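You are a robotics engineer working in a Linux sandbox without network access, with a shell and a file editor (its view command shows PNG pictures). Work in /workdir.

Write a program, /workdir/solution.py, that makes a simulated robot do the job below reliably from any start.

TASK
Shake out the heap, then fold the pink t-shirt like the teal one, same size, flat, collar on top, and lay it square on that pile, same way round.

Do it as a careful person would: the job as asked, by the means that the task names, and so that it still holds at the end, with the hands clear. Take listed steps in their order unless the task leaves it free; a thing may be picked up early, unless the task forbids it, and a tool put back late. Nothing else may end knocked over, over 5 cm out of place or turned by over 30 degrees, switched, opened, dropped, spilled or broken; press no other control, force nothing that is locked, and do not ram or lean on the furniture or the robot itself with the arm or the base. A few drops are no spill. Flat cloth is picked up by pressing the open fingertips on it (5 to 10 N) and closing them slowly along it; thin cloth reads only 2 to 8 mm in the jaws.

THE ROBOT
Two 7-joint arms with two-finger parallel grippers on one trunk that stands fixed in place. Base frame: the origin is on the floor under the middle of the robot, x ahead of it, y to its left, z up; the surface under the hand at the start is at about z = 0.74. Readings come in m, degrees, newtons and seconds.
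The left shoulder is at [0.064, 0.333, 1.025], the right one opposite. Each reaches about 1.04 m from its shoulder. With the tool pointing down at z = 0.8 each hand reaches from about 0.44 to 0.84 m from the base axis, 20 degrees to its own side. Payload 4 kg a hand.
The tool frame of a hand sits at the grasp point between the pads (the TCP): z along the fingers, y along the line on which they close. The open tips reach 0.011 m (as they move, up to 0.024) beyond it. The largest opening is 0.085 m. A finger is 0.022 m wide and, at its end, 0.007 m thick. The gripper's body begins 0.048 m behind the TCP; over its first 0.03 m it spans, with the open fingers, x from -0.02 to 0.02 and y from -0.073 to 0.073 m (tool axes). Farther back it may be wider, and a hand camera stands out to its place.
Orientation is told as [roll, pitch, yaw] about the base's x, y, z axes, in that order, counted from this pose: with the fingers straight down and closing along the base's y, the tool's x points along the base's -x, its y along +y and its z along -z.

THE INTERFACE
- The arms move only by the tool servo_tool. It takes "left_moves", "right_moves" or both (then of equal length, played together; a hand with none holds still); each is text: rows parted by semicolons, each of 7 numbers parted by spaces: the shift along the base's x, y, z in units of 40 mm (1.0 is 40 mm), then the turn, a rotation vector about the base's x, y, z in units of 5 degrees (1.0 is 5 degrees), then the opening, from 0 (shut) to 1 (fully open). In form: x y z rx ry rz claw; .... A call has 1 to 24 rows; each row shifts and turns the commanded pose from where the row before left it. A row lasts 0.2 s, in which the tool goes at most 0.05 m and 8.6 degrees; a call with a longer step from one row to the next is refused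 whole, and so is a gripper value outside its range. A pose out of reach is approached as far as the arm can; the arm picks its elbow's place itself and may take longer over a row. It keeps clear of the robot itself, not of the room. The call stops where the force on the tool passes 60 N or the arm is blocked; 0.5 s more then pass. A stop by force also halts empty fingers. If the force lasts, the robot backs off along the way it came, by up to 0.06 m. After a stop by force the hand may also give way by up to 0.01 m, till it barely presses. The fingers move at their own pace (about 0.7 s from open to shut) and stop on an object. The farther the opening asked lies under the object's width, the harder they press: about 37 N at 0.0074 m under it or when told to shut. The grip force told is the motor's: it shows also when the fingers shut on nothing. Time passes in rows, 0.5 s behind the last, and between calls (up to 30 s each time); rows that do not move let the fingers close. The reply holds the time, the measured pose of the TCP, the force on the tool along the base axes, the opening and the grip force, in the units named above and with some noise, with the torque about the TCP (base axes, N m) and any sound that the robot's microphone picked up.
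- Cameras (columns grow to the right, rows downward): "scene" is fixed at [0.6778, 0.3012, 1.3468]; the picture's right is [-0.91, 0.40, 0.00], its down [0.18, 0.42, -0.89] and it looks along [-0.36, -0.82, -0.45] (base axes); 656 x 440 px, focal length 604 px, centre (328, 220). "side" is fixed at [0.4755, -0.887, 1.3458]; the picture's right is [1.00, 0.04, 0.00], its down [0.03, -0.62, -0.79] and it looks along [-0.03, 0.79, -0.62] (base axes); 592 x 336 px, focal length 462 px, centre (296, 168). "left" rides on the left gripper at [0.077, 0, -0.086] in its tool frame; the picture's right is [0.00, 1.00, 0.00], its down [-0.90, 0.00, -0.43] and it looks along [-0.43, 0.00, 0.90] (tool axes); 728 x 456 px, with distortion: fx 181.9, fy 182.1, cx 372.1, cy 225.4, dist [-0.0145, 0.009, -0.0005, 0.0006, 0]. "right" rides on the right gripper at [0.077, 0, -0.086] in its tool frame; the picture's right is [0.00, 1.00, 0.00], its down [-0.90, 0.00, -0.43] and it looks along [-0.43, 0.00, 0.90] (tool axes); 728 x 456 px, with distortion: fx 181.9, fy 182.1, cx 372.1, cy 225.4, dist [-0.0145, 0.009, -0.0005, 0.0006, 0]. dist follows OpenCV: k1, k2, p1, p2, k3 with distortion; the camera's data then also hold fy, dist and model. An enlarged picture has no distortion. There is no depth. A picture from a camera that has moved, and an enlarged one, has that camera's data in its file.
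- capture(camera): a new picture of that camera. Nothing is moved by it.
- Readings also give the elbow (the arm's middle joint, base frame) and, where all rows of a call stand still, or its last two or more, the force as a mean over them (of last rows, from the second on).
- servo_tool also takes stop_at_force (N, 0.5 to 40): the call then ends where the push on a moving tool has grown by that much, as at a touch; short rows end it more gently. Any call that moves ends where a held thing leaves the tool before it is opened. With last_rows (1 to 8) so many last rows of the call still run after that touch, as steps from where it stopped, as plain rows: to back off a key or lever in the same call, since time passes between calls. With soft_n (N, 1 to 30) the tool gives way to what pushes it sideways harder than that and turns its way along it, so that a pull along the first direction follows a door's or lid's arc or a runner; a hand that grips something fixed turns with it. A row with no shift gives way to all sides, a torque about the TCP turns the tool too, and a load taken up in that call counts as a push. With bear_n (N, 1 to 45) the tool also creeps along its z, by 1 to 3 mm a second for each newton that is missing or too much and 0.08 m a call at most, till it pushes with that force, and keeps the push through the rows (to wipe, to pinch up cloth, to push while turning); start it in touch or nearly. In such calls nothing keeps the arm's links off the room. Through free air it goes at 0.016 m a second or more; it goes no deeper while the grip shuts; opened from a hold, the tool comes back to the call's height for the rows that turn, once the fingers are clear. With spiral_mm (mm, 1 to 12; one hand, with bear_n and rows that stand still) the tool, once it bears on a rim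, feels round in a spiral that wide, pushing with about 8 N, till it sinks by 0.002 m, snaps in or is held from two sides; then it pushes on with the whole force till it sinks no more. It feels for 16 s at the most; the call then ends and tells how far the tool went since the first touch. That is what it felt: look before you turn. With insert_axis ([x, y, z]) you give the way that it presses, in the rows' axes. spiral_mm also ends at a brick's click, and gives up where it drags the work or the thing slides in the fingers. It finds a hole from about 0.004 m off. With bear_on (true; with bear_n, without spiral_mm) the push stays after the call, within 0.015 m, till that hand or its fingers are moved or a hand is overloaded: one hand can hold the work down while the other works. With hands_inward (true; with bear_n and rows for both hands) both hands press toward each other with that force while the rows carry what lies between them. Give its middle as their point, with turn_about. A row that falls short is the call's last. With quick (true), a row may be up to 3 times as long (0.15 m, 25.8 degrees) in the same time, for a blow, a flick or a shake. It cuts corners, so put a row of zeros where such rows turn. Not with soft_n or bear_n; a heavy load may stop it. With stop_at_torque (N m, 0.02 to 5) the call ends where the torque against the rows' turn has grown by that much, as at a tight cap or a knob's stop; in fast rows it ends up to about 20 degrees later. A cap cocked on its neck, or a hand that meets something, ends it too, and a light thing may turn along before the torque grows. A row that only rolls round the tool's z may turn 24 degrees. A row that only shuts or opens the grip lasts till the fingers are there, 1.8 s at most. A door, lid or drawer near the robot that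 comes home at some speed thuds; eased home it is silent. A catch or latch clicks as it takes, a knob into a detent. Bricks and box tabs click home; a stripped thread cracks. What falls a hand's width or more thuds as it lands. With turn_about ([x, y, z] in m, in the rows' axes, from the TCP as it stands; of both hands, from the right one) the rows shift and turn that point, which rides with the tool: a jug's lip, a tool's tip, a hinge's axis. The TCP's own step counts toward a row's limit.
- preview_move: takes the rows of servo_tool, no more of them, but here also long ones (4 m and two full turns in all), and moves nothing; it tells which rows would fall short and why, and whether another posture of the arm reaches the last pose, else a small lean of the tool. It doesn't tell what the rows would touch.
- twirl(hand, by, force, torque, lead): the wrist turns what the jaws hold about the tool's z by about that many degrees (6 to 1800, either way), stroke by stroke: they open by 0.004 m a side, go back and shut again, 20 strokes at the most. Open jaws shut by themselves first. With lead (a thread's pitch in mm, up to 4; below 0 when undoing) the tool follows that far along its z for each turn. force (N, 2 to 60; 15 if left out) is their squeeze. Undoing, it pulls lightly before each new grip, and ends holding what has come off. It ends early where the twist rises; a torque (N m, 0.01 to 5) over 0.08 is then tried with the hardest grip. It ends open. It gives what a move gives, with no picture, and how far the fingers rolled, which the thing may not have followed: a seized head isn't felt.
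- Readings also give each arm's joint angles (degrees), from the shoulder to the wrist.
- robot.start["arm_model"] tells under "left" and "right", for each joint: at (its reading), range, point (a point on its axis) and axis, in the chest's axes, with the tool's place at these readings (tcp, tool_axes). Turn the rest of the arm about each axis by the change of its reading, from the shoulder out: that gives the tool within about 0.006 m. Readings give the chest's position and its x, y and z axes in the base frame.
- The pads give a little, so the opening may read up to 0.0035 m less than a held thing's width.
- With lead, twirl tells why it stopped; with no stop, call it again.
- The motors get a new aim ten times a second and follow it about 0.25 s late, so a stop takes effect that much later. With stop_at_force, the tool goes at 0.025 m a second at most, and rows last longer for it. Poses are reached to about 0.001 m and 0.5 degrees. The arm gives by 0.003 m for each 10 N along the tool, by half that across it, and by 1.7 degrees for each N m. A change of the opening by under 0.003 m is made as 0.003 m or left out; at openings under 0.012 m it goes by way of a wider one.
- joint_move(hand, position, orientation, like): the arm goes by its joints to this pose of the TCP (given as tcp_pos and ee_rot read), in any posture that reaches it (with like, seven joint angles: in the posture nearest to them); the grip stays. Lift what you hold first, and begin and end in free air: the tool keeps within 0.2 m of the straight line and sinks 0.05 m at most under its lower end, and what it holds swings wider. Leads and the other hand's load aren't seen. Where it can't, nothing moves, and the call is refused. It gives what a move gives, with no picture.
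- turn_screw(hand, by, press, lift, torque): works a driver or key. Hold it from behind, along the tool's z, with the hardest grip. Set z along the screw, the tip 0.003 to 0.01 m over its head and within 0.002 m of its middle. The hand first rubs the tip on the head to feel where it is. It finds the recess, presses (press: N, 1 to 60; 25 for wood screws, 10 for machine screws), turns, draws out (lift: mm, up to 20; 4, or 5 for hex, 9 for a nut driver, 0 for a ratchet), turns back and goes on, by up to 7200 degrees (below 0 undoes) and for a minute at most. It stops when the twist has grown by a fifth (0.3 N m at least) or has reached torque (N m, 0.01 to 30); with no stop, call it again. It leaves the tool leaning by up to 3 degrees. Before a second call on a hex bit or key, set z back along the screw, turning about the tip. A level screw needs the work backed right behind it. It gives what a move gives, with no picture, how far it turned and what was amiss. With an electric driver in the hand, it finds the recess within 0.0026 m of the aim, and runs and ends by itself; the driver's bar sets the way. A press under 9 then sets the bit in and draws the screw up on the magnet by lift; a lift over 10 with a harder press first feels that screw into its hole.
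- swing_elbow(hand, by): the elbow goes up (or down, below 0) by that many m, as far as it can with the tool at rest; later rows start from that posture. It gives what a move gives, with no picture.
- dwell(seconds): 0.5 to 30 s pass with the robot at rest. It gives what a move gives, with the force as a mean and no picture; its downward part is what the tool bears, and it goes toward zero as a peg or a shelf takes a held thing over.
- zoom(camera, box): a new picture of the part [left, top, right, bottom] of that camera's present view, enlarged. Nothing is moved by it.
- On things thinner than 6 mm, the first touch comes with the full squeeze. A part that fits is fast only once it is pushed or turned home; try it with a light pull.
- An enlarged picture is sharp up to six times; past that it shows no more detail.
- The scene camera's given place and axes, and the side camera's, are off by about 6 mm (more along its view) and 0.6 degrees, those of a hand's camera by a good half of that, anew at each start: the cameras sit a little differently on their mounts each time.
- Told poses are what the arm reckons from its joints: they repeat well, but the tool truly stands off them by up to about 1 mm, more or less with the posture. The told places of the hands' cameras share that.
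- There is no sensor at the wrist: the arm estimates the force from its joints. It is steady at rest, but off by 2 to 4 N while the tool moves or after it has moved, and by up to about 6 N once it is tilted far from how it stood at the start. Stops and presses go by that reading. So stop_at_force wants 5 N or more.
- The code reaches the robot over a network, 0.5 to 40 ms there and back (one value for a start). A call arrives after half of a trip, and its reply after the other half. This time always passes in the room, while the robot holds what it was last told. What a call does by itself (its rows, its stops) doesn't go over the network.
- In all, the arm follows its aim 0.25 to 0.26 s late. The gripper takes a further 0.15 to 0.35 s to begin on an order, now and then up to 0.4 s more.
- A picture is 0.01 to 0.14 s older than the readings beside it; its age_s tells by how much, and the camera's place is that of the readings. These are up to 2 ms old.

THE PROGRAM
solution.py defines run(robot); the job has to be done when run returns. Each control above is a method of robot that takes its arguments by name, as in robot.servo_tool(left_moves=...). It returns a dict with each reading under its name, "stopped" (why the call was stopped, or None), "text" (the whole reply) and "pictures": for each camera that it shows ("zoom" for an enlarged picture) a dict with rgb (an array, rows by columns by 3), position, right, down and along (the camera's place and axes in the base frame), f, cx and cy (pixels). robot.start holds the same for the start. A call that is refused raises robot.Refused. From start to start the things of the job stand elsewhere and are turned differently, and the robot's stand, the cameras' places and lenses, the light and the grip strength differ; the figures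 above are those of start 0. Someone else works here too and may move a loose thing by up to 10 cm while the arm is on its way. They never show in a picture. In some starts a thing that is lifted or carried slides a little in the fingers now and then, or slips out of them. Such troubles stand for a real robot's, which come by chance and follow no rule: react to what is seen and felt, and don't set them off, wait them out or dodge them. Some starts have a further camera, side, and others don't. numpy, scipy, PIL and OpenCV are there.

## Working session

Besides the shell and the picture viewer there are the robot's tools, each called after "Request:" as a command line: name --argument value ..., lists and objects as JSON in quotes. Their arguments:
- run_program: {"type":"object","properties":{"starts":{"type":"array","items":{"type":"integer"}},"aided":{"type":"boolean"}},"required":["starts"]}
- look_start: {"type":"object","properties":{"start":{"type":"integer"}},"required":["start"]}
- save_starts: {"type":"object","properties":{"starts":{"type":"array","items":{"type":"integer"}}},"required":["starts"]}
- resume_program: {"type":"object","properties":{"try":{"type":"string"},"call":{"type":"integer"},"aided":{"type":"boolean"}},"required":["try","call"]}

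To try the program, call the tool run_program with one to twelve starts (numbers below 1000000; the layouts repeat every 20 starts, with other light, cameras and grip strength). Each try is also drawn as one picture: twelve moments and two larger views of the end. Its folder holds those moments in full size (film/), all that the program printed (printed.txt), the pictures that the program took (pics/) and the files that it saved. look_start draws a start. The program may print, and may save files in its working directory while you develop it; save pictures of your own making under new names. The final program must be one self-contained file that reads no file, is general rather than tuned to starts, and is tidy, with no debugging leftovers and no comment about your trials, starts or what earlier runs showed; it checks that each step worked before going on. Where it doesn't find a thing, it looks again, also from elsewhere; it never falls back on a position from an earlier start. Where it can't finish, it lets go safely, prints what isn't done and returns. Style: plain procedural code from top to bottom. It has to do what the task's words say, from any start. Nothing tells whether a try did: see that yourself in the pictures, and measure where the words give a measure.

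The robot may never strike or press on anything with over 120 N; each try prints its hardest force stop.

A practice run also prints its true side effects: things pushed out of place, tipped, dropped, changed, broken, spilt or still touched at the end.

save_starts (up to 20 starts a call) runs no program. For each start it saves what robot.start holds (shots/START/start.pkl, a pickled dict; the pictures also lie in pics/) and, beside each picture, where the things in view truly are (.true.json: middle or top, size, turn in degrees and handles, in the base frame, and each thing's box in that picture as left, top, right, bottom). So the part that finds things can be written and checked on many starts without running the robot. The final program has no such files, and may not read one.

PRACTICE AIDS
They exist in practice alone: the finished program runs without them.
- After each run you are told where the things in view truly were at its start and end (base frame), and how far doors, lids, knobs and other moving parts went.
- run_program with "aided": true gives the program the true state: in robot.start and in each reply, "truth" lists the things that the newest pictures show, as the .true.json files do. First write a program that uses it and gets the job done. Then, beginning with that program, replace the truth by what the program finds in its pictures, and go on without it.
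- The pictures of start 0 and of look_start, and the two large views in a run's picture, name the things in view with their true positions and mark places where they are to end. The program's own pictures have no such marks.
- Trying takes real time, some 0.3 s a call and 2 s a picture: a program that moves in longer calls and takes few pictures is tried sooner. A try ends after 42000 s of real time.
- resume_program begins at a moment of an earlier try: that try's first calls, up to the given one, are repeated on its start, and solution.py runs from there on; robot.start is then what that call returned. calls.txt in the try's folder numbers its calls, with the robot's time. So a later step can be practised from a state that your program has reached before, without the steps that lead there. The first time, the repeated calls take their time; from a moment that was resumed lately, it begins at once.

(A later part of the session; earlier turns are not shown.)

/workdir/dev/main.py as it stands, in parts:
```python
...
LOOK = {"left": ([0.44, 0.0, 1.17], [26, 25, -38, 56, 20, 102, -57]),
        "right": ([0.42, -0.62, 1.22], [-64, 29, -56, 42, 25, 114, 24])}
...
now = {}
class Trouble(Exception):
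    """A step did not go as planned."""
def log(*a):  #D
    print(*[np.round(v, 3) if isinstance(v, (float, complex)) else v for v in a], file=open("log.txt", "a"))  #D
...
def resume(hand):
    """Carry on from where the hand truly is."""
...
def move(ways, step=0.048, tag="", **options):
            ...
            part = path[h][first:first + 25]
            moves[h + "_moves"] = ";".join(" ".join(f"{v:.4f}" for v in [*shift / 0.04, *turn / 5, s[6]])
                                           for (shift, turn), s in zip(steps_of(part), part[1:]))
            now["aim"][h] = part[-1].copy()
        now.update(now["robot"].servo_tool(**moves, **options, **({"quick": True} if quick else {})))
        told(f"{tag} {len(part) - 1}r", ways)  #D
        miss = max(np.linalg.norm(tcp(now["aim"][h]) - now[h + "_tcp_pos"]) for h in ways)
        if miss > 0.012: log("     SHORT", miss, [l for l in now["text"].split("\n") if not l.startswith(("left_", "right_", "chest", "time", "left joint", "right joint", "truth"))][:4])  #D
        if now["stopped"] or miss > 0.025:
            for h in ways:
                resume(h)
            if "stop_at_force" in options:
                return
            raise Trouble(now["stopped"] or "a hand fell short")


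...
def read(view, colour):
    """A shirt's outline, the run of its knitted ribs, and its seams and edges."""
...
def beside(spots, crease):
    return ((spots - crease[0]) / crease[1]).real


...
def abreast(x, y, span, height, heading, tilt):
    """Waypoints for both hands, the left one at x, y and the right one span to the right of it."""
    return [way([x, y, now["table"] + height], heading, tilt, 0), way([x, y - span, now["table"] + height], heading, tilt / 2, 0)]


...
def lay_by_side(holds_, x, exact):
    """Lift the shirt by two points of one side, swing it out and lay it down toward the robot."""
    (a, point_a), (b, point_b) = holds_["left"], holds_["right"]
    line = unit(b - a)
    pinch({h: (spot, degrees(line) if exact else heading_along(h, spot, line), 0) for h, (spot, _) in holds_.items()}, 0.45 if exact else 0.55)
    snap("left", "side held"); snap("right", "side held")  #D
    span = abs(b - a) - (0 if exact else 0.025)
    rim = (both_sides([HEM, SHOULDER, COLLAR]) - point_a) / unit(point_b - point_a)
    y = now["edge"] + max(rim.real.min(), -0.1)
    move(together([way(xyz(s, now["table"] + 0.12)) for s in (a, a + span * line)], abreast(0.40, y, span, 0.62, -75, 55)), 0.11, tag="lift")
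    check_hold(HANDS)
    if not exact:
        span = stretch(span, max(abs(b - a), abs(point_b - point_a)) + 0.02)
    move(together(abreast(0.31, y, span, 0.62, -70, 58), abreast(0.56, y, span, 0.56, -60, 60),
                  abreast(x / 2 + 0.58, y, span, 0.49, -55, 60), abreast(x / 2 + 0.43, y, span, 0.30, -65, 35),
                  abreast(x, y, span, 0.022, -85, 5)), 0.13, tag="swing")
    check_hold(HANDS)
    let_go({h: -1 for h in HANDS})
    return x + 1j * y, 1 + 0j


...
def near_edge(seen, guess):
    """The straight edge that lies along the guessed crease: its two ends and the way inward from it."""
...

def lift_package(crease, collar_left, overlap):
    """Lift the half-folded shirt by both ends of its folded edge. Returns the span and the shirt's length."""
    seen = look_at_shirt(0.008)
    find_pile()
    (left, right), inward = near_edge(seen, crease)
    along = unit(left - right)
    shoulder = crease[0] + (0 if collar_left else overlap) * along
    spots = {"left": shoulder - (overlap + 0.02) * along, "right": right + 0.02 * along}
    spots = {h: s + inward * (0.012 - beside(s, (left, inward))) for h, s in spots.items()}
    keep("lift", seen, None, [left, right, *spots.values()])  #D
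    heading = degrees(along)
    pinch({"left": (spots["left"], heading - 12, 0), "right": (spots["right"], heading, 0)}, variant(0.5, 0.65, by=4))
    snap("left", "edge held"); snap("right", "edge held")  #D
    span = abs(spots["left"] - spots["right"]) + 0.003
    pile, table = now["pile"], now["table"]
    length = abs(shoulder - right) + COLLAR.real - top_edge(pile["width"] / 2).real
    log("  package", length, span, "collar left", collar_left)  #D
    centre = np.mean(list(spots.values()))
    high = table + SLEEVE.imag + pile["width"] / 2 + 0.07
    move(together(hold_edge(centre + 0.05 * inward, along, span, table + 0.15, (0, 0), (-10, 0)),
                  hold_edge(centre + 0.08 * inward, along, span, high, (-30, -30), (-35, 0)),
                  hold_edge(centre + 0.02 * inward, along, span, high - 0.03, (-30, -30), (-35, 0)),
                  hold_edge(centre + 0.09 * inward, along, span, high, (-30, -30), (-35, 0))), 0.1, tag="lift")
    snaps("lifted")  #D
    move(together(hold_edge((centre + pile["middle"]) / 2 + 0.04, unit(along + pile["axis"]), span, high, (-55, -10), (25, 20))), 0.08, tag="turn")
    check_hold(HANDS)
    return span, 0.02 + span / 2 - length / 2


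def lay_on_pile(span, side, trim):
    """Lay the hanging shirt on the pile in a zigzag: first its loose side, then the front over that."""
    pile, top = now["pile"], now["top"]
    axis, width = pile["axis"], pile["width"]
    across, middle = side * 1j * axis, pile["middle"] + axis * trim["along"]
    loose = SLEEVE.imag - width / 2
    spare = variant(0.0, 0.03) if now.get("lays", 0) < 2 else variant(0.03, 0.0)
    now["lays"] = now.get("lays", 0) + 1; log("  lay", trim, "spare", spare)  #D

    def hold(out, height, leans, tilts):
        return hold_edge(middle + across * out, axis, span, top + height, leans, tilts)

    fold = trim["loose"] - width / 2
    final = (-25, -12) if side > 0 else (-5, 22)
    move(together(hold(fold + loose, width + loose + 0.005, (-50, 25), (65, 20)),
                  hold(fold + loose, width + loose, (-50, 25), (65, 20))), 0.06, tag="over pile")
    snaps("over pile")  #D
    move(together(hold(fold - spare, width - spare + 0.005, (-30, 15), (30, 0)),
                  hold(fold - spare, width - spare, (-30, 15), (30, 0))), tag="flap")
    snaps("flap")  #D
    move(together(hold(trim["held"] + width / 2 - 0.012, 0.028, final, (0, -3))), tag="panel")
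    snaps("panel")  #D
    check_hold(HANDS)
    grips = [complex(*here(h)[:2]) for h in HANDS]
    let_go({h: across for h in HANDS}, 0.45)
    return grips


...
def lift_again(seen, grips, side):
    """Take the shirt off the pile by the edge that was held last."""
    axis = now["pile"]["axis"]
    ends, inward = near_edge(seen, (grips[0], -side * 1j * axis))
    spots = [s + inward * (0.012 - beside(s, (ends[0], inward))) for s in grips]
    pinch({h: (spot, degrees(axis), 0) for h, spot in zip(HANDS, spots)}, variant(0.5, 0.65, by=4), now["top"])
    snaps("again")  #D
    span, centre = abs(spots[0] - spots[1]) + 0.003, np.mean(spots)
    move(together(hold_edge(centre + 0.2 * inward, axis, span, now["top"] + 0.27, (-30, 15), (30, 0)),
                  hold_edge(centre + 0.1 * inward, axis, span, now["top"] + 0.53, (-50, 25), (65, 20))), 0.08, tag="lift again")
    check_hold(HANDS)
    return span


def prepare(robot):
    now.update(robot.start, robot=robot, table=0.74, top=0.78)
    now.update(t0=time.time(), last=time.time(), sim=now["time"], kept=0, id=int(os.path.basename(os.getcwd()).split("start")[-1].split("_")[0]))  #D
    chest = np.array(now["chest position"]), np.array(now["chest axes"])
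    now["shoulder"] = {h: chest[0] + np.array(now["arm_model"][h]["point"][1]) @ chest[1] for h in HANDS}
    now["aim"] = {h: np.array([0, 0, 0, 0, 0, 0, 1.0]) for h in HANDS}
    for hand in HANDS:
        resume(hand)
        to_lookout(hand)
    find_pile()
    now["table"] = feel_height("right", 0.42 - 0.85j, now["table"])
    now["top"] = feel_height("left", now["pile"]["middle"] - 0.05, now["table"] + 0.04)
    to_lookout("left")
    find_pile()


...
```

```bash
cd /workdir; cat > dev/brief.sh <<'EOF'
grep -v "^ *pic" $1/log.txt | grep "^\[\|  [lr]:\|SHORT\|TROUBLE" | sed 's/F\[.*q\[/q[/; s/real.*(/(/; s/\(0\.[0-9][0-9]\)[0-9]*/\1/g; s/\(1\.[0-9][0-9]\)[0-9]*/\1/g; s/,//g' | tr -s ' ' | tr '\n' ' ' | sed 's/ \[\([a-z ]*[a-z]\) /\n[\1 /g'
EOF
for k in 12 13 14 15 16 17 18 19; do echo == $k $(grep -c SHORT runs/008_start$k/log.txt); bash dev/brief.sh runs/008_start$k | grep "^.lift\|^.turn\|over pile\|flap\|panel" | head -5 | cut -c1-175; done
```

```text
== 12 0
[lift 8r] (+3.5)   l:[0.50 -0.25 1.32] q[65 31 38 37 -34 67 -118] [ 90. -40. -35.]   r:[0.50 -0.53 1.33] q[-74 27 -90 47 31 98 96] [ 90. 0. -30.]
[turn 5r] (+2.6)   l:[0.55 -0.10 1.32] q[90 24 60 62 4 51 -103] [ 45. 25. -55.]   r:[0.38 -0.30 1.33] q[-110 12 -128 62 8 102 34] [ 45. 20. -10.]
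[over pile 8r] (+3.3)   l:[0.54 0.07 1.28] q[167 11 143 111 18 4 -79] [ 0. 65. -50.]   r:[0.29 0.05 1.30] q[-93 -1 -152 67 5 81 -63] [ 0. 20. 25.]
[flap 8r] (+5.6)   l:[0.55 -0.14 1.07] q[83 37 68 84 -58 46 -12] [ 0. 30. -30.]   r:[0.3 -0.15 1.08] q[-96 11 -124 107 -5 72 -27] [ 0. 0. 15.]
[panel 8r] (+2.9)   l:[0.56 0.12 0.82] q[36 50 47 94 -67 68 38] [ 0. 0. -25.]   r:[0.30 0.12 0.82] q[-98 -54 -138 74 -29 75 -40] [ 0. -3. -12.]
== 13 7
[lift 8r] (+3.4)   l:[0.50 -0.34 1.32] q[66 36 34 37 -38 52 -112] [ 90. -49. -42.]   r:[0.50 -0.53 1.33] q[-73 26 -89 46 31 98 96] [ 90. 0. -30.]
[turn 4r] (+1.7)   l:[0.58 -0.19 1.32] q[79 38 59 38 -7 62 -105] [ 47. 24. -56.]   r:[0.47 -0.33 1.33] q[-36 10 -38 48 -3 104 48] [ 48. 20. -10.]
[over pile 7r] (+2.7)   l:[0.63 -0.14 1.29] q[90 36 67 71 7 25 -94] [ 7. 65. -50.]   r:[0.46 -0.18 1.30] q[-20 5 -26 63 -22 91 -8] [ 7. 20. 25.]
[flap 9r] (+2.7)   l:[0.61 0.10 1.05] q[14 16 -3 101 -26 25 -11] [ 7. 30. -30.]   r:[0.44 0.07 1.05] q[21 32 -33 69 6 74 -43] [ 7. 0. 15.]
[panel 8r] (+2.5)   l:[0.64 -0.20 0.82] q[48 67 15 37 -11 57 -48] [ 6. 16. -12.]   r:[0.48 -0.23 0.82] q[-25 43 -35 103 2 44 3] [ 7. -3. 22.]
== 14 0
[lift 8r] (+3.5)   l:[0.50 -0.32 1.32] q[70 36 46 37 -45 58 -113] [ 90. -46. -39.]   r:[0.50 -0.53 1.32] q[-68 17 -58 48 7 94 108] [ 90. 0. -30.]
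[turn 5r] (+2.2)   l:[0.56 -0.16 1.32] q[84 41 71 38 -11 69 -109] [ 55. 25. -55.]   r:[0.46 -0.32 1.32] q[-47 11 -53 49 -1 104 53] [ 55. 20. -10.]
[over pile 7r] (+2.8)   l:[0.57 0.04 1.28] q[116 31 100 98 14 21 -100] [ 21. 65. -50.]   r:[0.40 -0.02 1.29] q[11 6 -18 62 -18 88 -16] [21. 20. 25.]
[flap 8r] (+2.2)   l:[0.65 -0.15 1.07] q[60 42 33 59 -10 45 -66] [ 21. 30. -30.]   r:[0.49 -0.23 1.07] q[-4 21 -9 77 -11 86 17] [21. 0. 15.]
[panel 8r] (+2.4)   l:[0.57 0.09 0.82] q[9 41 -6 98 -33 31 -7] [ 21. 0. -25.]   r:[0.39 0.02 0.82] q[49 44 -5 86 14 60 -41] [ 21. -3. -12.]
== 15 0
[lift 8r] (+3.5)   l:[0.50 -0.29 1.32] q[70 34 48 37 -44 62 -114] [ 90. -44. -38.]   r:[0.50 -0.53 1.33] q[-67 17 -57 47 7 94 108] [ 90. 0. -30.]
[turn 5r] (+2.5)   l:[0.58 -0.14 1.32] q[84 32 67 54 -18 52 -88] [ 40. 25. -55.]   r:[0.42 -0.29 1.33] q[-33 0 -32 57 -6 102 40] [ 40. 20. -10.]
[over pile 7r] (+2.9)   l:[0.59 -0.11 1.28] q[91 18 59 90 -8 7 -60] [-10. 65. -50.]   r:[0.38 -0.09 1.29] q[-22 -9 -41 74 -16 83 -37] [-10. 20. 25.]
[flap 9r] (+3.1)   l:[0.64 0.13 1.04] q[2 24 -4 91 -42 42 23] [-10. 30. -30.]   r:[0.43 0.15 1.04] q[26 41 -50 61 27 75 -78] [-10. 0. 15.]
[panel 8r] (+3.0)   l:[0.59 -0.16 0.82] q[45 65 13 37 -16 70 -27] [-9. 5. -6.]   r:[0.38 -0.14 0.82] q[-26 47 -58 117 26 36 -48] [ -6. -11. 21.]
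== 16 0
[lift 8r] (+3.5)   l:[0.50 -0.25 1.32] q[66 31 41 38 -36 67 -118] [ 90. -40. -35.]   r:[0.50 -0.53 1.33] q[-74 27 -90 47 31 98 95] [ 90. 0. -30.]
[turn 5r] (+2.5)   l:[0.58 -0.07 1.32] q[86 22 58 64 3 49 -99] [ 46. 25. -55.]   r:[0.40 -0.27 1.33] q[-92 8 -110 59 6 102 33] [ 46. 20. -10.]
[over pile 8r] (+2.9)   l:[0.59 0.13 1.28] q[83 -11 52 109 84 15 -131] [ 1. 65. -50.]   r:[0.34 0.11 1.30] q[-79 -22 -100 54 -34 89 -40] [ 1. 20. 25.]
[flap 8r] (+3.3)   l:[0.60 -0.07 1.07] q[175 -42 107 84 65 48 -88] [ 1. 30. -30.]   r:[0.35 -0.09 1.08] q[-91 -13 -101 97 -28 79 -4] [ 1. 0. 15.]
[panel 8r] (+2.9)   l:[0.61 0.18 0.82] q[145 -73 102 85 53 62 -42] [ 1. 0. -25.]   r:[0.34 0.17 0.82] q[-101 -67 -122 53 -44 90 -36] [ 1. -3. -12.]
== 17 0
[lift 8r] (+3.0)   l:[0.50 -0.27 1.32] q[69 33 48 37 -43 66 -115] [ 90. -42. -36.]   r:[0.50 -0.53 1.33] q[-72 27 -89 46 31 98 95] [ 90. 0. -30.]
[turn 5r] (+2.4)   l:[0.60 -0.09 1.32] q[84 30 70 57 -14 52 -90] [ 46. 25. -55.]   r:[0.44 -0.27 1.33] q[-25 4 -31 53 -4 103 41] [ 46. 20. -10.]
[over pile 7r] (+2.8)   l:[0.65 -0.02 1.29] q[87 21 67 88 -5 10 -68] [ 2. 65. -50.]   r:[0.42 -0.05 1.30] q[20 2 -10 65 -11 83 -34] [ 2. 20. 25.]
[flap 9r] (+3.2)   l:[0.65 0.22 1.05] q[-9 21 -9 95 -38 38 16] [ 2. 30. -30.]   r:[0.41 0.19 1.05] q[45 40 -15 50 1 79 -53] [ 2. 0. 15.]
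[panel 9r] (+3.2)   l:[0.67 -0.08 0.82] q[36 66 10 36 -12 70 -33] [ 3. 6. -7.]   r:[0.43 -0.10 0.82] q[-3 37 -26 112 -13 32 -4] [ 2. -3. 22.]
== 18 0
[lift 8r] (+3.5)   l:[0.50 -0.32 1.32] q[70 36 46 37 -44 59 -113] [ 90. -47. -39.]   r:[0.50 -0.53 1.32] q[-67 17 -57 47 6 94 108] [ 90. 0. -30.]
[turn 5r] (+2.2)   l:[0.56 -0.16 1.32] q[85 40 71 40 -11 68 -108] [ 54. 25. -55.]   r:[0.45 -0.32 1.33] q[-51 9 -55 50 -2 104 53] [ 54. 20. -10.]
[over pile 7r] (+2.2)   l:[0.56 0.04 1.28] q[120 29 102 99 14 19 -98] [ 18. 65. -50.]   r:[0.39 -0.02 1.3] q[20 3 -10 65 -18 86 -19] [18. 20. 25.]
[flap 8r] (+2.9)   l:[0.64 -0.16 1.07] q[62 40 32 62 -10 43 -64] [ 18. 30. -30.]   r:[0.46 -0.23 1.08] q[3 17 0 82 -15 85 17] [18. 0. 15.]
[panel 8r] (+2.2)   l:[0.56 0.09 0.82] q[8 41 -8 99 -32 31 -5] [ 18. 0. -25.]   r:[0.38 0.03 0.82] q[53 44 0 86 9 60 -41] [ 18. -3. -12.]
== 19 0
[lift 8r] (+3.5)   l:[0.50 -0.27 1.32] q[70 33 49 38 -43 65 -115] [ 90. -42. -36.]   r:[0.50 -0.53 1.33] q[-68 17 -58 47 7 94 108] [ 90. 0. -30.]
[turn 5r] (+2.5)   l:[0.57 -0.10 1.32] q[91 29 71 60 -11 52 -93] [ 45. 25. -55.]   r:[0.41 -0.28 1.33] q[-53 -3 -46 59 -12 102 47] [ 45. 20. -10.]
[over pile 7r] (+2.1)   l:[0.58 -0.06 1.28] q[108 22 81 94 4 9 -79] [ -1. 65. -50.]   r:[0.34 -0.07 1.29] q[-49 -19 -49 74 -36 93 -16] [-1. 20. 25.]
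[flap 9r] (+3.5)   l:[0.59 0.18 1.04] q[3 15 4 105 -48 37 26] [ -1. 30. -30.]   r:[0.36 0.17 1.04] q[-95 -45 -107 66 -56 90 -25] [-1. 0. 15.]
[panel 8r] (+3.0)   l:[0.59 -0.11 0.82] q[42 64 16 40 -20 74 -30] [-1. 0. -5.]   r:[0.36 -0.12 0.82] q[-127 -47 -118 117 -63 74 48] [ 2. -11. 21.]
```

```bash
cd /workdir; grep -B3 SHORT runs/008_start13/log.txt | cut -c1-260 | head -24
```

```text
[down 2r] real 3 sim 62.1 (+0.9)  
     l:[0.658, -0.1923, 0.8237] F[-1.2, 0.7, 1.1] w0.0552 g0.0 q[31, 80, -77, 36, 91, 77, -72] [ 4. 20. -7.] 
     r:[0.478, -0.215, 0.8309] F[-1.1, 3.1, 0.7] w0.0547 g0.1 q[-13, 41, -43, 105, 37, 48, -42] [7. 0. 0.]
     SHORT 0.023 ['right hand out of reach, approached as far as the arm can: row 1 (row 1: the arm would meet the other arm; short by 0.01 m and 0.0 degrees)']
[shut 8r] real 8 sim 65.0 (+2.9)  
     l:[0.6572, -0.193, 0.8275] F[-1.0, -0.8, -0.4] w0.0 g23.8 q[31, 80, -77, 35, 90, 77, -72] [ 4. 20. -7.] 
     r:[0.4785, -0.2153, 0.8356] F[-0.8, 1.2, -0.3] w0.0 g31.8 q[-13, 40, -43, 105, 36, 49, -42] [7. 0. 0.]
     SHORT 0.024 []
[lift again 9r] real 16 sim 69.3 (+4.3)  
     l:[0.6246, -0.0912, 1.3293] F[-1.0, -1.8, 2.2] w0.0 g23.8 q[26, 24, -42, 73, 87, 54, -132] [  7.  65. -50.] 
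     r:[0.4588, -0.1248, 1.3508] F[-1.3, 2.2, 0.8] w0.0 g31.3 q[-28, 15, -67, 48, 3, 96, -31] [ 7. 20. 25.]
     SHORT 0.024 []
--
[over pile 2r] real 6 sim 71.0 (+1.7)  
     l:[0.6316, -0.1464, 1.3053] F[-1.8, -1.7, 1.7] w0.0 g23.7 q[34, 31, -40, 66, 91, 58, -134] [  7.  65. -50.] 
     r:[0.4655, -0.1793, 1.3262] F[-2.6, 2.7, 2.0] w0.0 g31.5 q[-44, 12, -65, 56, -8, 94, -19] [ 7. 20. 25.]
     SHORT 0.024 []
[flap 9r] real 9 sim 74.1 (+3.1)  
     l:[0.611, 0.1039, 1.0664] F[-1.6, -1.0, 0.9] w0.0 g23.8 q[-31, 32, -72, 98, 49, 34, -74] [  7.  30. -30.] 
     r:[0.4438, 0.0695, 1.0799] F[-1.4, 1.3, 1.5] w0.0 g31.3 q[13, 36, -52, 65, 18, 79, -51] [ 7.  0. 15.]
     SHORT 0.024 []
[panel 8r] real 10 sim 77.3 (+3.2)  
     l:[0.651, -0.203, 0.8413] F[-1.7, -0.7, -1.1] w0.0 g23.8 q[32, 72, -49, 36, 57, 66, -70] [  6.  16. -12.] 
     r:[0.4803, -0.2342, 0.8505] F[-0.4, 0.9, -0.1] w0.0 g31.4 q[-36, 48, -55, 102, 21, 50, -16] [ 7. -3. 22.]
```

```bash
cd /workdir; python3 - <<'EOF'
s=open('dev/main.py').read()
s=s.replace('''        if now["stopped"] or miss > 0.025:
            for h in ways:
                resume(h)
            if "stop_at_force" in options:
                return
            raise Trouble(now["stopped"] or "a hand fell short")
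''','''        if now["stopped"] or miss > 0.012:
            for h in ways:
                resume(h)
        if "stop_at_force" not in options and (now["stopped"] or miss > 0.04):
            raise Trouble(now["stopped"] or "a hand fell short")
''')
s=s.replace("(-50, 25), (65, 20))","*high_pose())")
s=s.replace("(-55, -10), (25, 20))","(-50, -10), (15, 10))")
s=s.replace('''def lift_package(''','''def high_pose():
    """Leans and tilts of the hands high over the pile, where the left one must stay under the shelf."""
    return (-45, 20), (np.interp(now["pile"]["middle"].real, [0.46, 0.58], [20, 58]), 8)


def lift_package(''')
s=s.replace('''    chest = np.array(now["chest position"])''','''    if now["id"] % 12 >= 6: LOOK["right"] = (LOOK["right"][0], [-47, 24, -20, 42, 9, 112, 32])  #D
    chest = np.array(now["chest position"])''')
s=s.replace("abreast(0.56, y, span, 0.56, -60, 60)","abreast(0.55, y, span, 0.56, -60, 60)").replace("0.49, -55, 60)","0.48, -55, 60)")
open('dev/main.py','w').write(s)
EOF
(timeout 570 python3 dev/mock.py 12 flatR > /tmp/m0.txt 2>&1 ) &  timeout 570 python3 dev/mock.py 13 flatL > /tmp/m1.txt 2>&1; wait; grep -v "UPR" /tmp/m0.txt /tmp/m1.txt | cut -c1-100; cp dev/main.py solution.py; cp dev/main.py dev/main_r1.py
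```

```text
/tmp/m0.txt:pile ((0.455-0.013j), np.complex128(1+0j))
/tmp/m0.txt:2.664274557286827 True 0.9375
/tmp/m0.txt:  t=65 IK right 0.002 [ 0.38 -0.29  1.34] [-55.   7. -78.  49.  13. 115.  33.]
/tmp/m0.txt:  t=65 IK right 0.026 [ 0.37 -0.24  1.34] [-33.   8. -66.  47.  12. 115.  15.]
/tmp/m0.txt:result [-0.062 -0.003  0.002 -0.006]
/tmp/m0.txt:result [-0.032 -0.004 -0.008 -0.014]
/tmp/m0.txt:  t=111 SHELF left [0.64 0.11 1.4 ]
/tmp/m0.txt:result [-0.018 -0.02   0.028 -0.012]
/tmp/m0.txt:T 125.70565134125235 real 94.17683744430542
/tmp/m1.txt:pile ((0.582-0.086j), np.complex128(0.9945218953682733+0.10452846326765347j))
/tmp/m1.txt:2.6352203142214803 True 0.9375
/tmp/m1.txt:  t=64 IK right 0.007 [ 0.47 -0.43  1.34] [-47.  20. -69.  36.  28. 115.  61.]
/tmp/m1.txt:  t=65 IK right 0.049 [ 0.45 -0.35  1.34] [-27.  17. -43.  34.  13. 115.  37.]
/tmp/m1.txt:result [-0.049 -0.002  0.042 -0.02 ]
/tmp/m1.txt:  t=81 GAP 0.011 12 [ 0.71 -0.24  0.9 ] [ 0.43 -0.25  0.9 ]
/tmp/m1.txt:  t=82 GAP 0.009 12 [ 0.71 -0.24  0.81] [ 0.43 -0.25  0.81]
/tmp/m1.txt:  t=83 GAP 0.008 12 [ 0.71 -0.24  0.8 ] [ 0.43 -0.25  0.8 ]
/tmp/m1.txt:riant(0.5, 0.65, by=4), now["top"])
/tmp/m1.txt:    ~~~~~^^^^^^^^^^^^^^^^^^^^^^^^^^^^^^^^^^^^^^^^^^^^^^^^^^^^^^^^^^^^^^^^^^^^^^^^^^^^^^^
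/tmp/m1.txt:  File "/workdir/dev/main.py", line 235, in pinch
/tmp/m1.txt:    check_hold(targets)
/tmp/m1.txt:    ~~~~~~~~~~^^^^^^^^^
/tmp/m1.txt:  File "/workdir/dev/main.py", line 211, in check_hold
/tmp/m1.txt:    raise Trouble("the cloth is not in the fingers")
/tmp/m1.txt:main.Trouble: the cloth is not in the fingers
/tmp/m1.txt:
/tmp/m1.txt:  t=85 GAP 0.008 12 [ 0.71 -0.24  0.83] [ 0.43 -0.25  0.8 ]
/tmp/m1.txt:  t=86 GAP 0.008 12 [ 0.71 -0.24  0.85] [ 0.43 -0.25  0.85]
/tmp/m1.txt:T 97.05103122810988 real 67.54129385948181
```

```bash
cd /workdir; python3 - <<'EOF'
s=open('dev/main.py').read()
s=s.replace("(-50, -10), (15, 10))","(-50, -10), (20, 22))").replace("[20, 58]), 8)","[20, 58]), 16)")
s=s.replace('''    ends, inward = near_edge(seen, (grips[0], -side * 1j * axis))
    spots = [s + inward * (0.012 - beside(s, (ends[0], inward))) for s in grips]
''','''    inward = -side * 1j * axis
    spots = [s + 0.006 * inward for s in grips]
''')
open('dev/main.py','w').write(s)
EOF
python3 -c "import ast;ast.parse(open('dev/main.py').read())"; cp dev/main.py solution.py; cp dev/main.py dev/main_r1.py
```

```text
(no output)
```

Request:
run_program --starts '[0,1,2,3,4,5,6,7,8,9,10,11]' --aided true

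```text
start 0: the program ran to its end; ended at 299 s after 153 calls; force stops 0; side effects: none; picture: runs/009_start0/film.png
truly, at the start (base frame, m): pink t-shirt middle [0.567, -0.441, 0.783], its own corners (two of the hem, then the upper outer ends) [[0.682, -0.456, 0.742], [0.623, -0.431, 0.741], [0.58, -0.311, 0.751], [0.625, -0.389, 0.741]], the middle of its top edge [0.498, -0.409, 0.763], 13% lying open; folded teal t-shirt middle [0.568, -0.032, 0.769], turned -89.0 degrees; folded grey t-shirt middle [0.585, -0.027, 0.749], turned -92.0 degrees
truly, at the end (base frame, m): pink t-shirt middle [0.566, -0.56, 0.745], its own corners (two of the hem, then the upper outer ends) [[0.489, -0.198, 0.751], [0.747, -0.21, 0.749], [0.814, -0.724, 0.741], [0.605, -0.752, 0.745]], the middle of its top edge [0.508, -0.867, 0.742], 72% lying open; folded teal t-shirt middle [0.568, -0.032, 0.769], turned -89.0 degrees
Starting this step again: a hand fell short
lution.py", line 832, in fold_in_half
    pinch({"right": (start, degrees(inward) - 10, 0)}, 0.45)
    ~~~~~^^^^^^^^^^^^^^^^^^^^^^^^^^^^^^^^^^^^^^^^^^^^^^^^^^^
  File "solution.py", line 235, in pinch
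    check_hold(targets)
    ~~~~~~~~~~^^^^^^^^^
  File "solution.py", line 211, in check_hold
    raise Trouble("the cloth is not in the fingers")
<run_path>.Trouble: the cloth is not in the fingers

start 1: the program ran to its end; ended at 284 s after 147 calls; force stops 0; side effects: none; picture: runs/009_start1/film.png
truly, at the start (base frame, m): pink t-shirt middle [0.562, -0.433, 0.781], its own corners (two of the hem, then the upper outer ends) [[0.425, -0.475, 0.742], [0.552, -0.418, 0.741], [0.535, -0.546, 0.743], [0.46, -0.408, 0.741]], the middle of its top edge [0.682, -0.362, 0.749], 13% lying open; folded teal t-shirt middle [0.497, -0.03, 0.769], turned -98.0 degrees; folded grey t-shirt middle [0.513, -0.03, 0.749], turned -101.0 degrees
truly, at the end (base frame, m): pink t-shirt middle [0.547, -0.577, 0.747], its own corners (two of the hem, then the upper outer ends) [[0.535, -0.216, 0.765], [0.673, -0.215, 0.742], [0.817, -0.741, 0.742], [0.617, -0.767, 0.745]], the middle of its top edge [0.473, -0.88, 0.742], 63% lying open; folded teal t-shirt middle [0.497, -0.03, 0.769], turned -98.0 degrees; folded grey t-shirt middle [0.513, -0.03, 0.749], turned -101.0 degrees
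Starting this step again: a hand fell short
lution.py", line 832, in fold_in_half
    pinch({"right": (start, degrees(inward) - 10, 0)}, 0.45)
    ~~~~~^^^^^^^^^^^^^^^^^^^^^^^^^^^^^^^^^^^^^^^^^^^^^^^^^^^
  File "solution.py", line 235, in pinch
    check_hold(targets)
    ~~~~~~~~~~^^^^^^^^^
  File "solution.py", line 211, in check_hold
    raise Trouble("the cloth is not in the fingers")
<run_path>.Trouble: the cloth is not in the fingers

start 2: the program ran to its end; ended at 423 s after 262 calls; force stops 0; side effects: none; picture: runs/009_start2/film.png
truly, at the start (base frame, m): pink t-shirt middle [0.562, -0.433, 0.781], its own corners (two of the hem, then the upper outer ends) [[0.425, -0.474, 0.742], [0.552, -0.418, 0.741], [0.535, -0.545, 0.743], [0.46, -0.408, 0.741]], the middle of its top edge [0.682, -0.362, 0.749], 13% lying open; folded teal t-shirt middle [0.552, -0.091, 0.769], turned -67.0 degrees; folded grey t-shirt middle [0.562, -0.088, 0.749], turned -70.0 degrees
truly, at the end (base frame, m): pink t-shirt middle [0.492, -0.126, 0.795], its own corners (two of the hem, then the upper outer ends) [[0.654, -0.015, 0.781], [0.69, 0.066, 0.792], [0.584, -0.185, 0.824], [0.409, -0.099, 0.79]], the middle of its top edge [0.545, -0.261, 0.761], 29% lying open; folded teal t-shirt middle [0.558, -0.082, 0.769], turned -68.0 degrees
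truly, parts that move: light switch rocker turns from -7 (shut) to 7 (open) degrees: 7 at the start, 7 to 7 on the way, 7 at the end
result [-0.03   0.036  0.015 -0.002]
result [-0.008  0.043 -0.003 -0.002]
Traceback (most recent call last):
  File "solution.py", line 968, in run
    late(9500)  #D
    ~~~~^^^^^^
  File "solution.py", line 46, in late
    if time.time() - now["t0"] > limit: raise TimeoutError("late")  #D
                                        ^^^^^^^^^^^^^^^^^^^^^^^^^^
TimeoutError: late

start 3: the program ran to its end; ended at 255 s after 111 calls; force stops 0; side effects: none; picture: runs/009_start3/film.png
truly, at the start (base frame, m): pink t-shirt middle [0.547, -0.435, 0.783], its own corners (two of the hem, then the upper outer ends) [[0.511, -0.545, 0.742], [0.547, -0.492, 0.741], [0.673, -0.472, 0.751], [0.587, -0.501, 0.741]], the middle of its top edge [0.593, -0.373, 0.763], 13% lying open; folded teal t-shirt middle [0.526, -0.01, 0.769], turned -104.0 degrees; folded grey t-shirt middle [0.541, -0.004, 0.749], turned -107.0 degrees
truly, at the end (base frame, m): pink t-shirt middle [0.547, -0.549, 0.746], its own corners (two of the hem, then the upper outer ends) [[0.363, -0.803, 0.742], [0.316, -0.336, 0.742], [0.665, -0.224, 0.754], [0.711, -0.878, 0.741]], the middle of its top edge [0.575, -0.544, 0.742], 65% lying open; folded teal t-shirt middle [0.526, -0.01, 0.769], turned -104.0 degrees; folded grey t-shirt middle [0.541, -0.004, 0.749], turned -107.0 degrees
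Starting this step again: stopped in row 7 (left hand): the held thing left the tool; the commanded pose is now the measured one
Starting this step again: a hand fell short
tion.py", line 769, in shake_out
    put_down()
    ~~~~~~~~^^
  File "solution.py", line 785, in put_down
    move({hand: [way(here(hand) + [0, 0, 0.15], grip=0.8)]}, 0.1, tag="clear")
    ~~~~^^^^^^^^^^^^^^^^^^^^^^^^^^^^^^^^^^^^^^^^^^^^^^^^^^^^^^^^^^^^^^^^^^^^^^
  File "solution.py", line 166, in move
    raise Trouble(now["stopped"] or "a hand fell short")
<run_path>.Trouble: a hand fell short

start 4: the program ran to its end; ended at 444 s after 263 calls; force stops 0; side effects: none; picture: runs/009_start4/film.png
truly, at the start (base frame, m): pink t-shirt middle [0.563, -0.432, 0.781], its own corners (two of the hem, then the upper outer ends) [[0.469, -0.539, 0.742], [0.547, -0.424, 0.741], [0.6, -0.541, 0.743], [0.464, -0.464, 0.741]], the middle of its top edge [0.628, -0.308, 0.749], 13% lying open; folded teal t-shirt middle [0.497, -0.068, 0.769], turned -70.0 degrees; folded grey t-shirt middle [0.508, -0.062, 0.749], turned -73.0 degrees
truly, at the end (base frame, m): pink t-shirt middle [0.436, -0.077, 0.8], its own corners (two of the hem, then the upper outer ends) [[0.641, -0.031, 0.781], [0.638, 0.088, 0.789], [0.514, -0.145, 0.812], [0.364, -0.063, 0.78]], the middle of its top edge [0.494, -0.195, 0.798], 27% lying open; folded teal t-shirt middle [0.5, -0.053, 0.769], turned -74.0 degrees; folded grey t-shirt middle [0.509, -0.055, 0.749], turned -74.0 degrees
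truly, parts that move: light switch rocker turns from -7 (shut) to 7 (open) degrees: 7 at the start, 7 to 7 on the way, 7 at the end
result [-0.04   0.055  0.01  -0.007]
result [-0.011  0.032  0.    -0.005]
Traceback (most recent call last):
  File "solution.py", line 968, in run
    late(9500)  #D
    ~~~~^^^^^^
  File "solution.py", line 46, in late
    if time.time() - now["t0"] > limit: raise TimeoutError("late")  #D
                                        ^^^^^^^^^^^^^^^^^^^^^^^^^^
TimeoutError: late

start 5: the program ran to its end; ended at 167 s after 79 calls; force stops 0; side effects: none; picture: runs/009_start5/film.png
truly, at the start (base frame, m): pink t-shirt middle [0.55, -0.438, 0.783], its own corners (two of the hem, then the upper outer ends) [[0.55, -0.554, 0.742], [0.568, -0.492, 0.741], [0.681, -0.434, 0.751], [0.609, -0.489, 0.741]], the middle of its top edge [0.573, -0.365, 0.763], 13% lying open; folded teal t-shirt middle [0.526, -0.003, 0.769], turned -83.0 degrees; folded grey t-shirt middle [0.54, 0.01, 0.749], turned -86.0 degrees
truly, at the end (base frame, m): pink t-shirt middle [0.512, -0.578, 0.747], its own corners (two of the hem, then the upper outer ends) [[0.44, -0.68, 0.754], [0.441, -0.675, 0.741], [0.714, -0.234, 0.755], [0.246, -0.693, 0.741]], the middle of its top edge [0.366, -0.36, 0.742], 62% lying open; folded teal t-shirt middle [0.526, -0.003, 0.769], turned -83.0 degrees; folded grey t-shirt middle [0.54, 0.01, 0.749], turned -86.0 degrees
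Starting this step again: the cloth is not in the fingers
  ~~~~~~~~^^
  File "solution.py", line 777, in put_down
    move({hand: [way(here(hand) + [0, 0, 0.05 if here(hand)[2] < 1.1 else 0], grip=0.8)]}, tag="empty")
    ~~~~^^^^^^^^^^^^^^^^^^^^^^^^^^^^^^^^^^^^^^^^^^^^^^^^^^^^^^^^^^^^^^^^^^^^^^^^^^^^^^^^^^^^^^^^^^^^^^^
  File "solution.py", line 166, in move
    raise Trouble(now["stopped"] or "a hand fell short")
<run_path>.Trouble: a hand fell short

start 6: the program ran to its end; ended at 81 s after 35 calls; force stops 0; side effects: none; picture: runs/009_start6/film.png
truly, at the start (base frame, m): pink t-shirt middle [0.557, -0.432, 0.781], its own corners (two of the hem, then the upper outer ends) [[0.524, -0.293, 0.742], [0.572, -0.423, 0.741], [0.446, -0.398, 0.743], [0.588, -0.332, 0.741]], the middle of its top edge [0.62, -0.556, 0.749], 13% lying open; folded teal t-shirt middle [0.488, 0.023, 0.769], turned -92.0 degrees; folded grey t-shirt middle [0.505, 0.024, 0.749], turned -94.0 degrees
truly, at the end (base frame, m): pink t-shirt middle [0.501, -0.575, 0.772], its own corners (two of the hem, then the upper outer ends) [[0.561, -0.404, 0.742], [0.534, -0.555, 0.741], [0.43, -0.471, 0.743], [0.611, -0.491, 0.741]], the middle of its top edge [0.504, -0.734, 0.754], 18% lying open; folded teal t-shirt middle [0.488, 0.023, 0.769], turned -92.0 degrees; folded grey t-shirt middle [0.505, 0.024, 0.749], turned -94.0 degrees
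, **({"quick": True} if quick else {})))
               ~~~~~~~~~~~~~~~~~~~~~~~^^^^^^^^^^^^^^^^^^^^^^^^^^^^^^^^^^^^^^^^^^^^^^^^^^^^^^^^^^
           ~~~~~~~~~~~~^^
Refused: the controller broke the call off; the robot may have moved

start 7: the program ran to its end; ended at 200 s after 81 calls; force stops 0; side effects: none; picture: runs/009_start7/film.png
truly, at the start (base frame, m): pink t-shirt middle [0.568, -0.419, 0.783], its own corners (two of the hem, then the upper outer ends) [[0.535, -0.308, 0.742], [0.535, -0.372, 0.741], [0.443, -0.46, 0.751], [0.497, -0.387, 0.741]], the middle of its top edge [0.566, -0.496, 0.763], 13% lying open; folded teal t-shirt middle [0.425, -0.076, 0.769], turned -94.0 degrees; folded grey t-shirt middle [0.442, -0.078, 0.749], turned -96.0 degrees
truly, at the end (base frame, m): pink t-shirt middle [0.51, -0.542, 0.762], its own corners (two of the hem, then the upper outer ends) [[0.549, -0.528, 0.781], [0.503, -0.816, 0.742], [0.372, -0.441, 0.775], [0.42, -0.355, 0.741]], the middle of its top edge [0.48, -0.364, 0.742], 24% lying open; folded teal t-shirt middle [0.425, -0.076, 0.769], turned -94.0 degrees; folded grey t-shirt middle [0.442, -0.078, 0.749], turned -96.0 degrees
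, **({"quick": True} if quick else {})))
               ~~~~~~~~~~~~~~~~~~~~~~~^^^^^^^^^^^^^^^^^^^^^^^^^^^^^^^^^^^^^^^^^^^^^^^^^^^^^^^^^^
           ~~~~~~~~~~~~^^
Refused: the controller broke the call off; the robot may have moved

start 8: the program ran to its end; ended at 452 s after 286 calls; force stops 0; side effects: none; picture: runs/009_start8/film.png
truly, at the start (base frame, m): pink t-shirt middle [0.574, -0.429, 0.783], its own corners (two of the hem, then the upper outer ends) [[0.643, -0.337, 0.742], [0.592, -0.375, 0.741], [0.466, -0.354, 0.751], [0.557, -0.354, 0.741]], the middle of its top edge [0.511, -0.474, 0.763], 13% lying open; folded teal t-shirt middle [0.485, -0.056, 0.769], turned -84.0 degrees; folded grey t-shirt middle [0.5, -0.045, 0.749], turned -87.0 degrees
truly, at the end (base frame, m): pink t-shirt middle [0.411, -0.061, 0.791], its own corners (two of the hem, then the upper outer ends) [[0.27, -0.081, 0.747], [0.381, -0.002, 0.781], [0.513, -0.026, 0.78], [0.538, -0.089, 0.785]], the middle of its top edge [0.646, -0.003, 0.781], 31% lying open; folded teal t-shirt middle [0.489, -0.045, 0.769], turned -86.0 degrees; folded grey t-shirt middle [0.503, -0.039, 0.749], turned -88.0 degrees
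Starting this step again: the cloth is not in the fingers
Starting this step again: the cloth is not in the fingers
result [-0.022 -0.002 -0.002  0.004]
result [-0.01  -0.007  0.017  0.01 ]
result [-0.015  0.09  -0.007  0.001]

start 9: the simulator could not run this start; take another

start 10: the program ran to its end; ended at 441 s after 297 calls; force stops 0; side effects: none; picture: runs/009_start10/film.png
truly, at the start (base frame, m): pink t-shirt middle [0.559, -0.434, 0.781], its own corners (two of the hem, then the upper outer ends) [[0.429, -0.376, 0.742], [0.561, -0.416, 0.741], [0.466, -0.501, 0.743], [0.499, -0.348, 0.741]], the middle of its top edge [0.697, -0.458, 0.749], 13% lying open; folded teal t-shirt middle [0.539, -0.011, 0.769], turned -78.0 degrees; folded grey t-shirt middle [0.551, 0.002, 0.749], turned -80.0 degrees
truly, at the end (base frame, m): pink t-shirt middle [0.486, -0.01, 0.801], its own corners (two of the hem, then the upper outer ends) [[0.721, 0.158, 0.776], [0.694, -0.025, 0.783], [0.415, 0.013, 0.78], [0.5, -0.099, 0.819]], the middle of its top edge [0.448, -0.085, 0.786], 28% lying open; folded teal t-shirt middle [0.546, 0.008, 0.769], turned -86.0 degrees
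truly, parts that move: light switch rocker turns from -7 (shut) to 7 (open) degrees: 7 at the start, 7 to 7 on the way, 7 at the end
result [-0.03   0.041  0.013 -0.015]
result [-0.002  0.02  -0.007  0.005]
result [ 0.002  0.014  0.008 -0.003]

start 11: the simulator could not run this start; take another
```

```bash
cd /workdir; ls runs/009_start9 runs/009_start11 | head -40; python3 dev/draw.py 6 runs/009_start{2,4} ; cp view/a.png view/b.png; python3 dev/draw.py 6 runs/009_start{8,10}
```

```text
runs/009_start11:
log.txt
pics
printed.txt
solution.py
v01_pile.pkl
v01_pile.png
v02_pile.pkl
v02_pile.png
v03_heap.pkl
v03_heap.png

runs/009_start9:
log.txt
pics
printed.txt
solution.py
v01_pile.pkl
v01_pile.png
v02_pile.pkl
v02_pile.png
v03_heap.pkl
v03_heap.png
```

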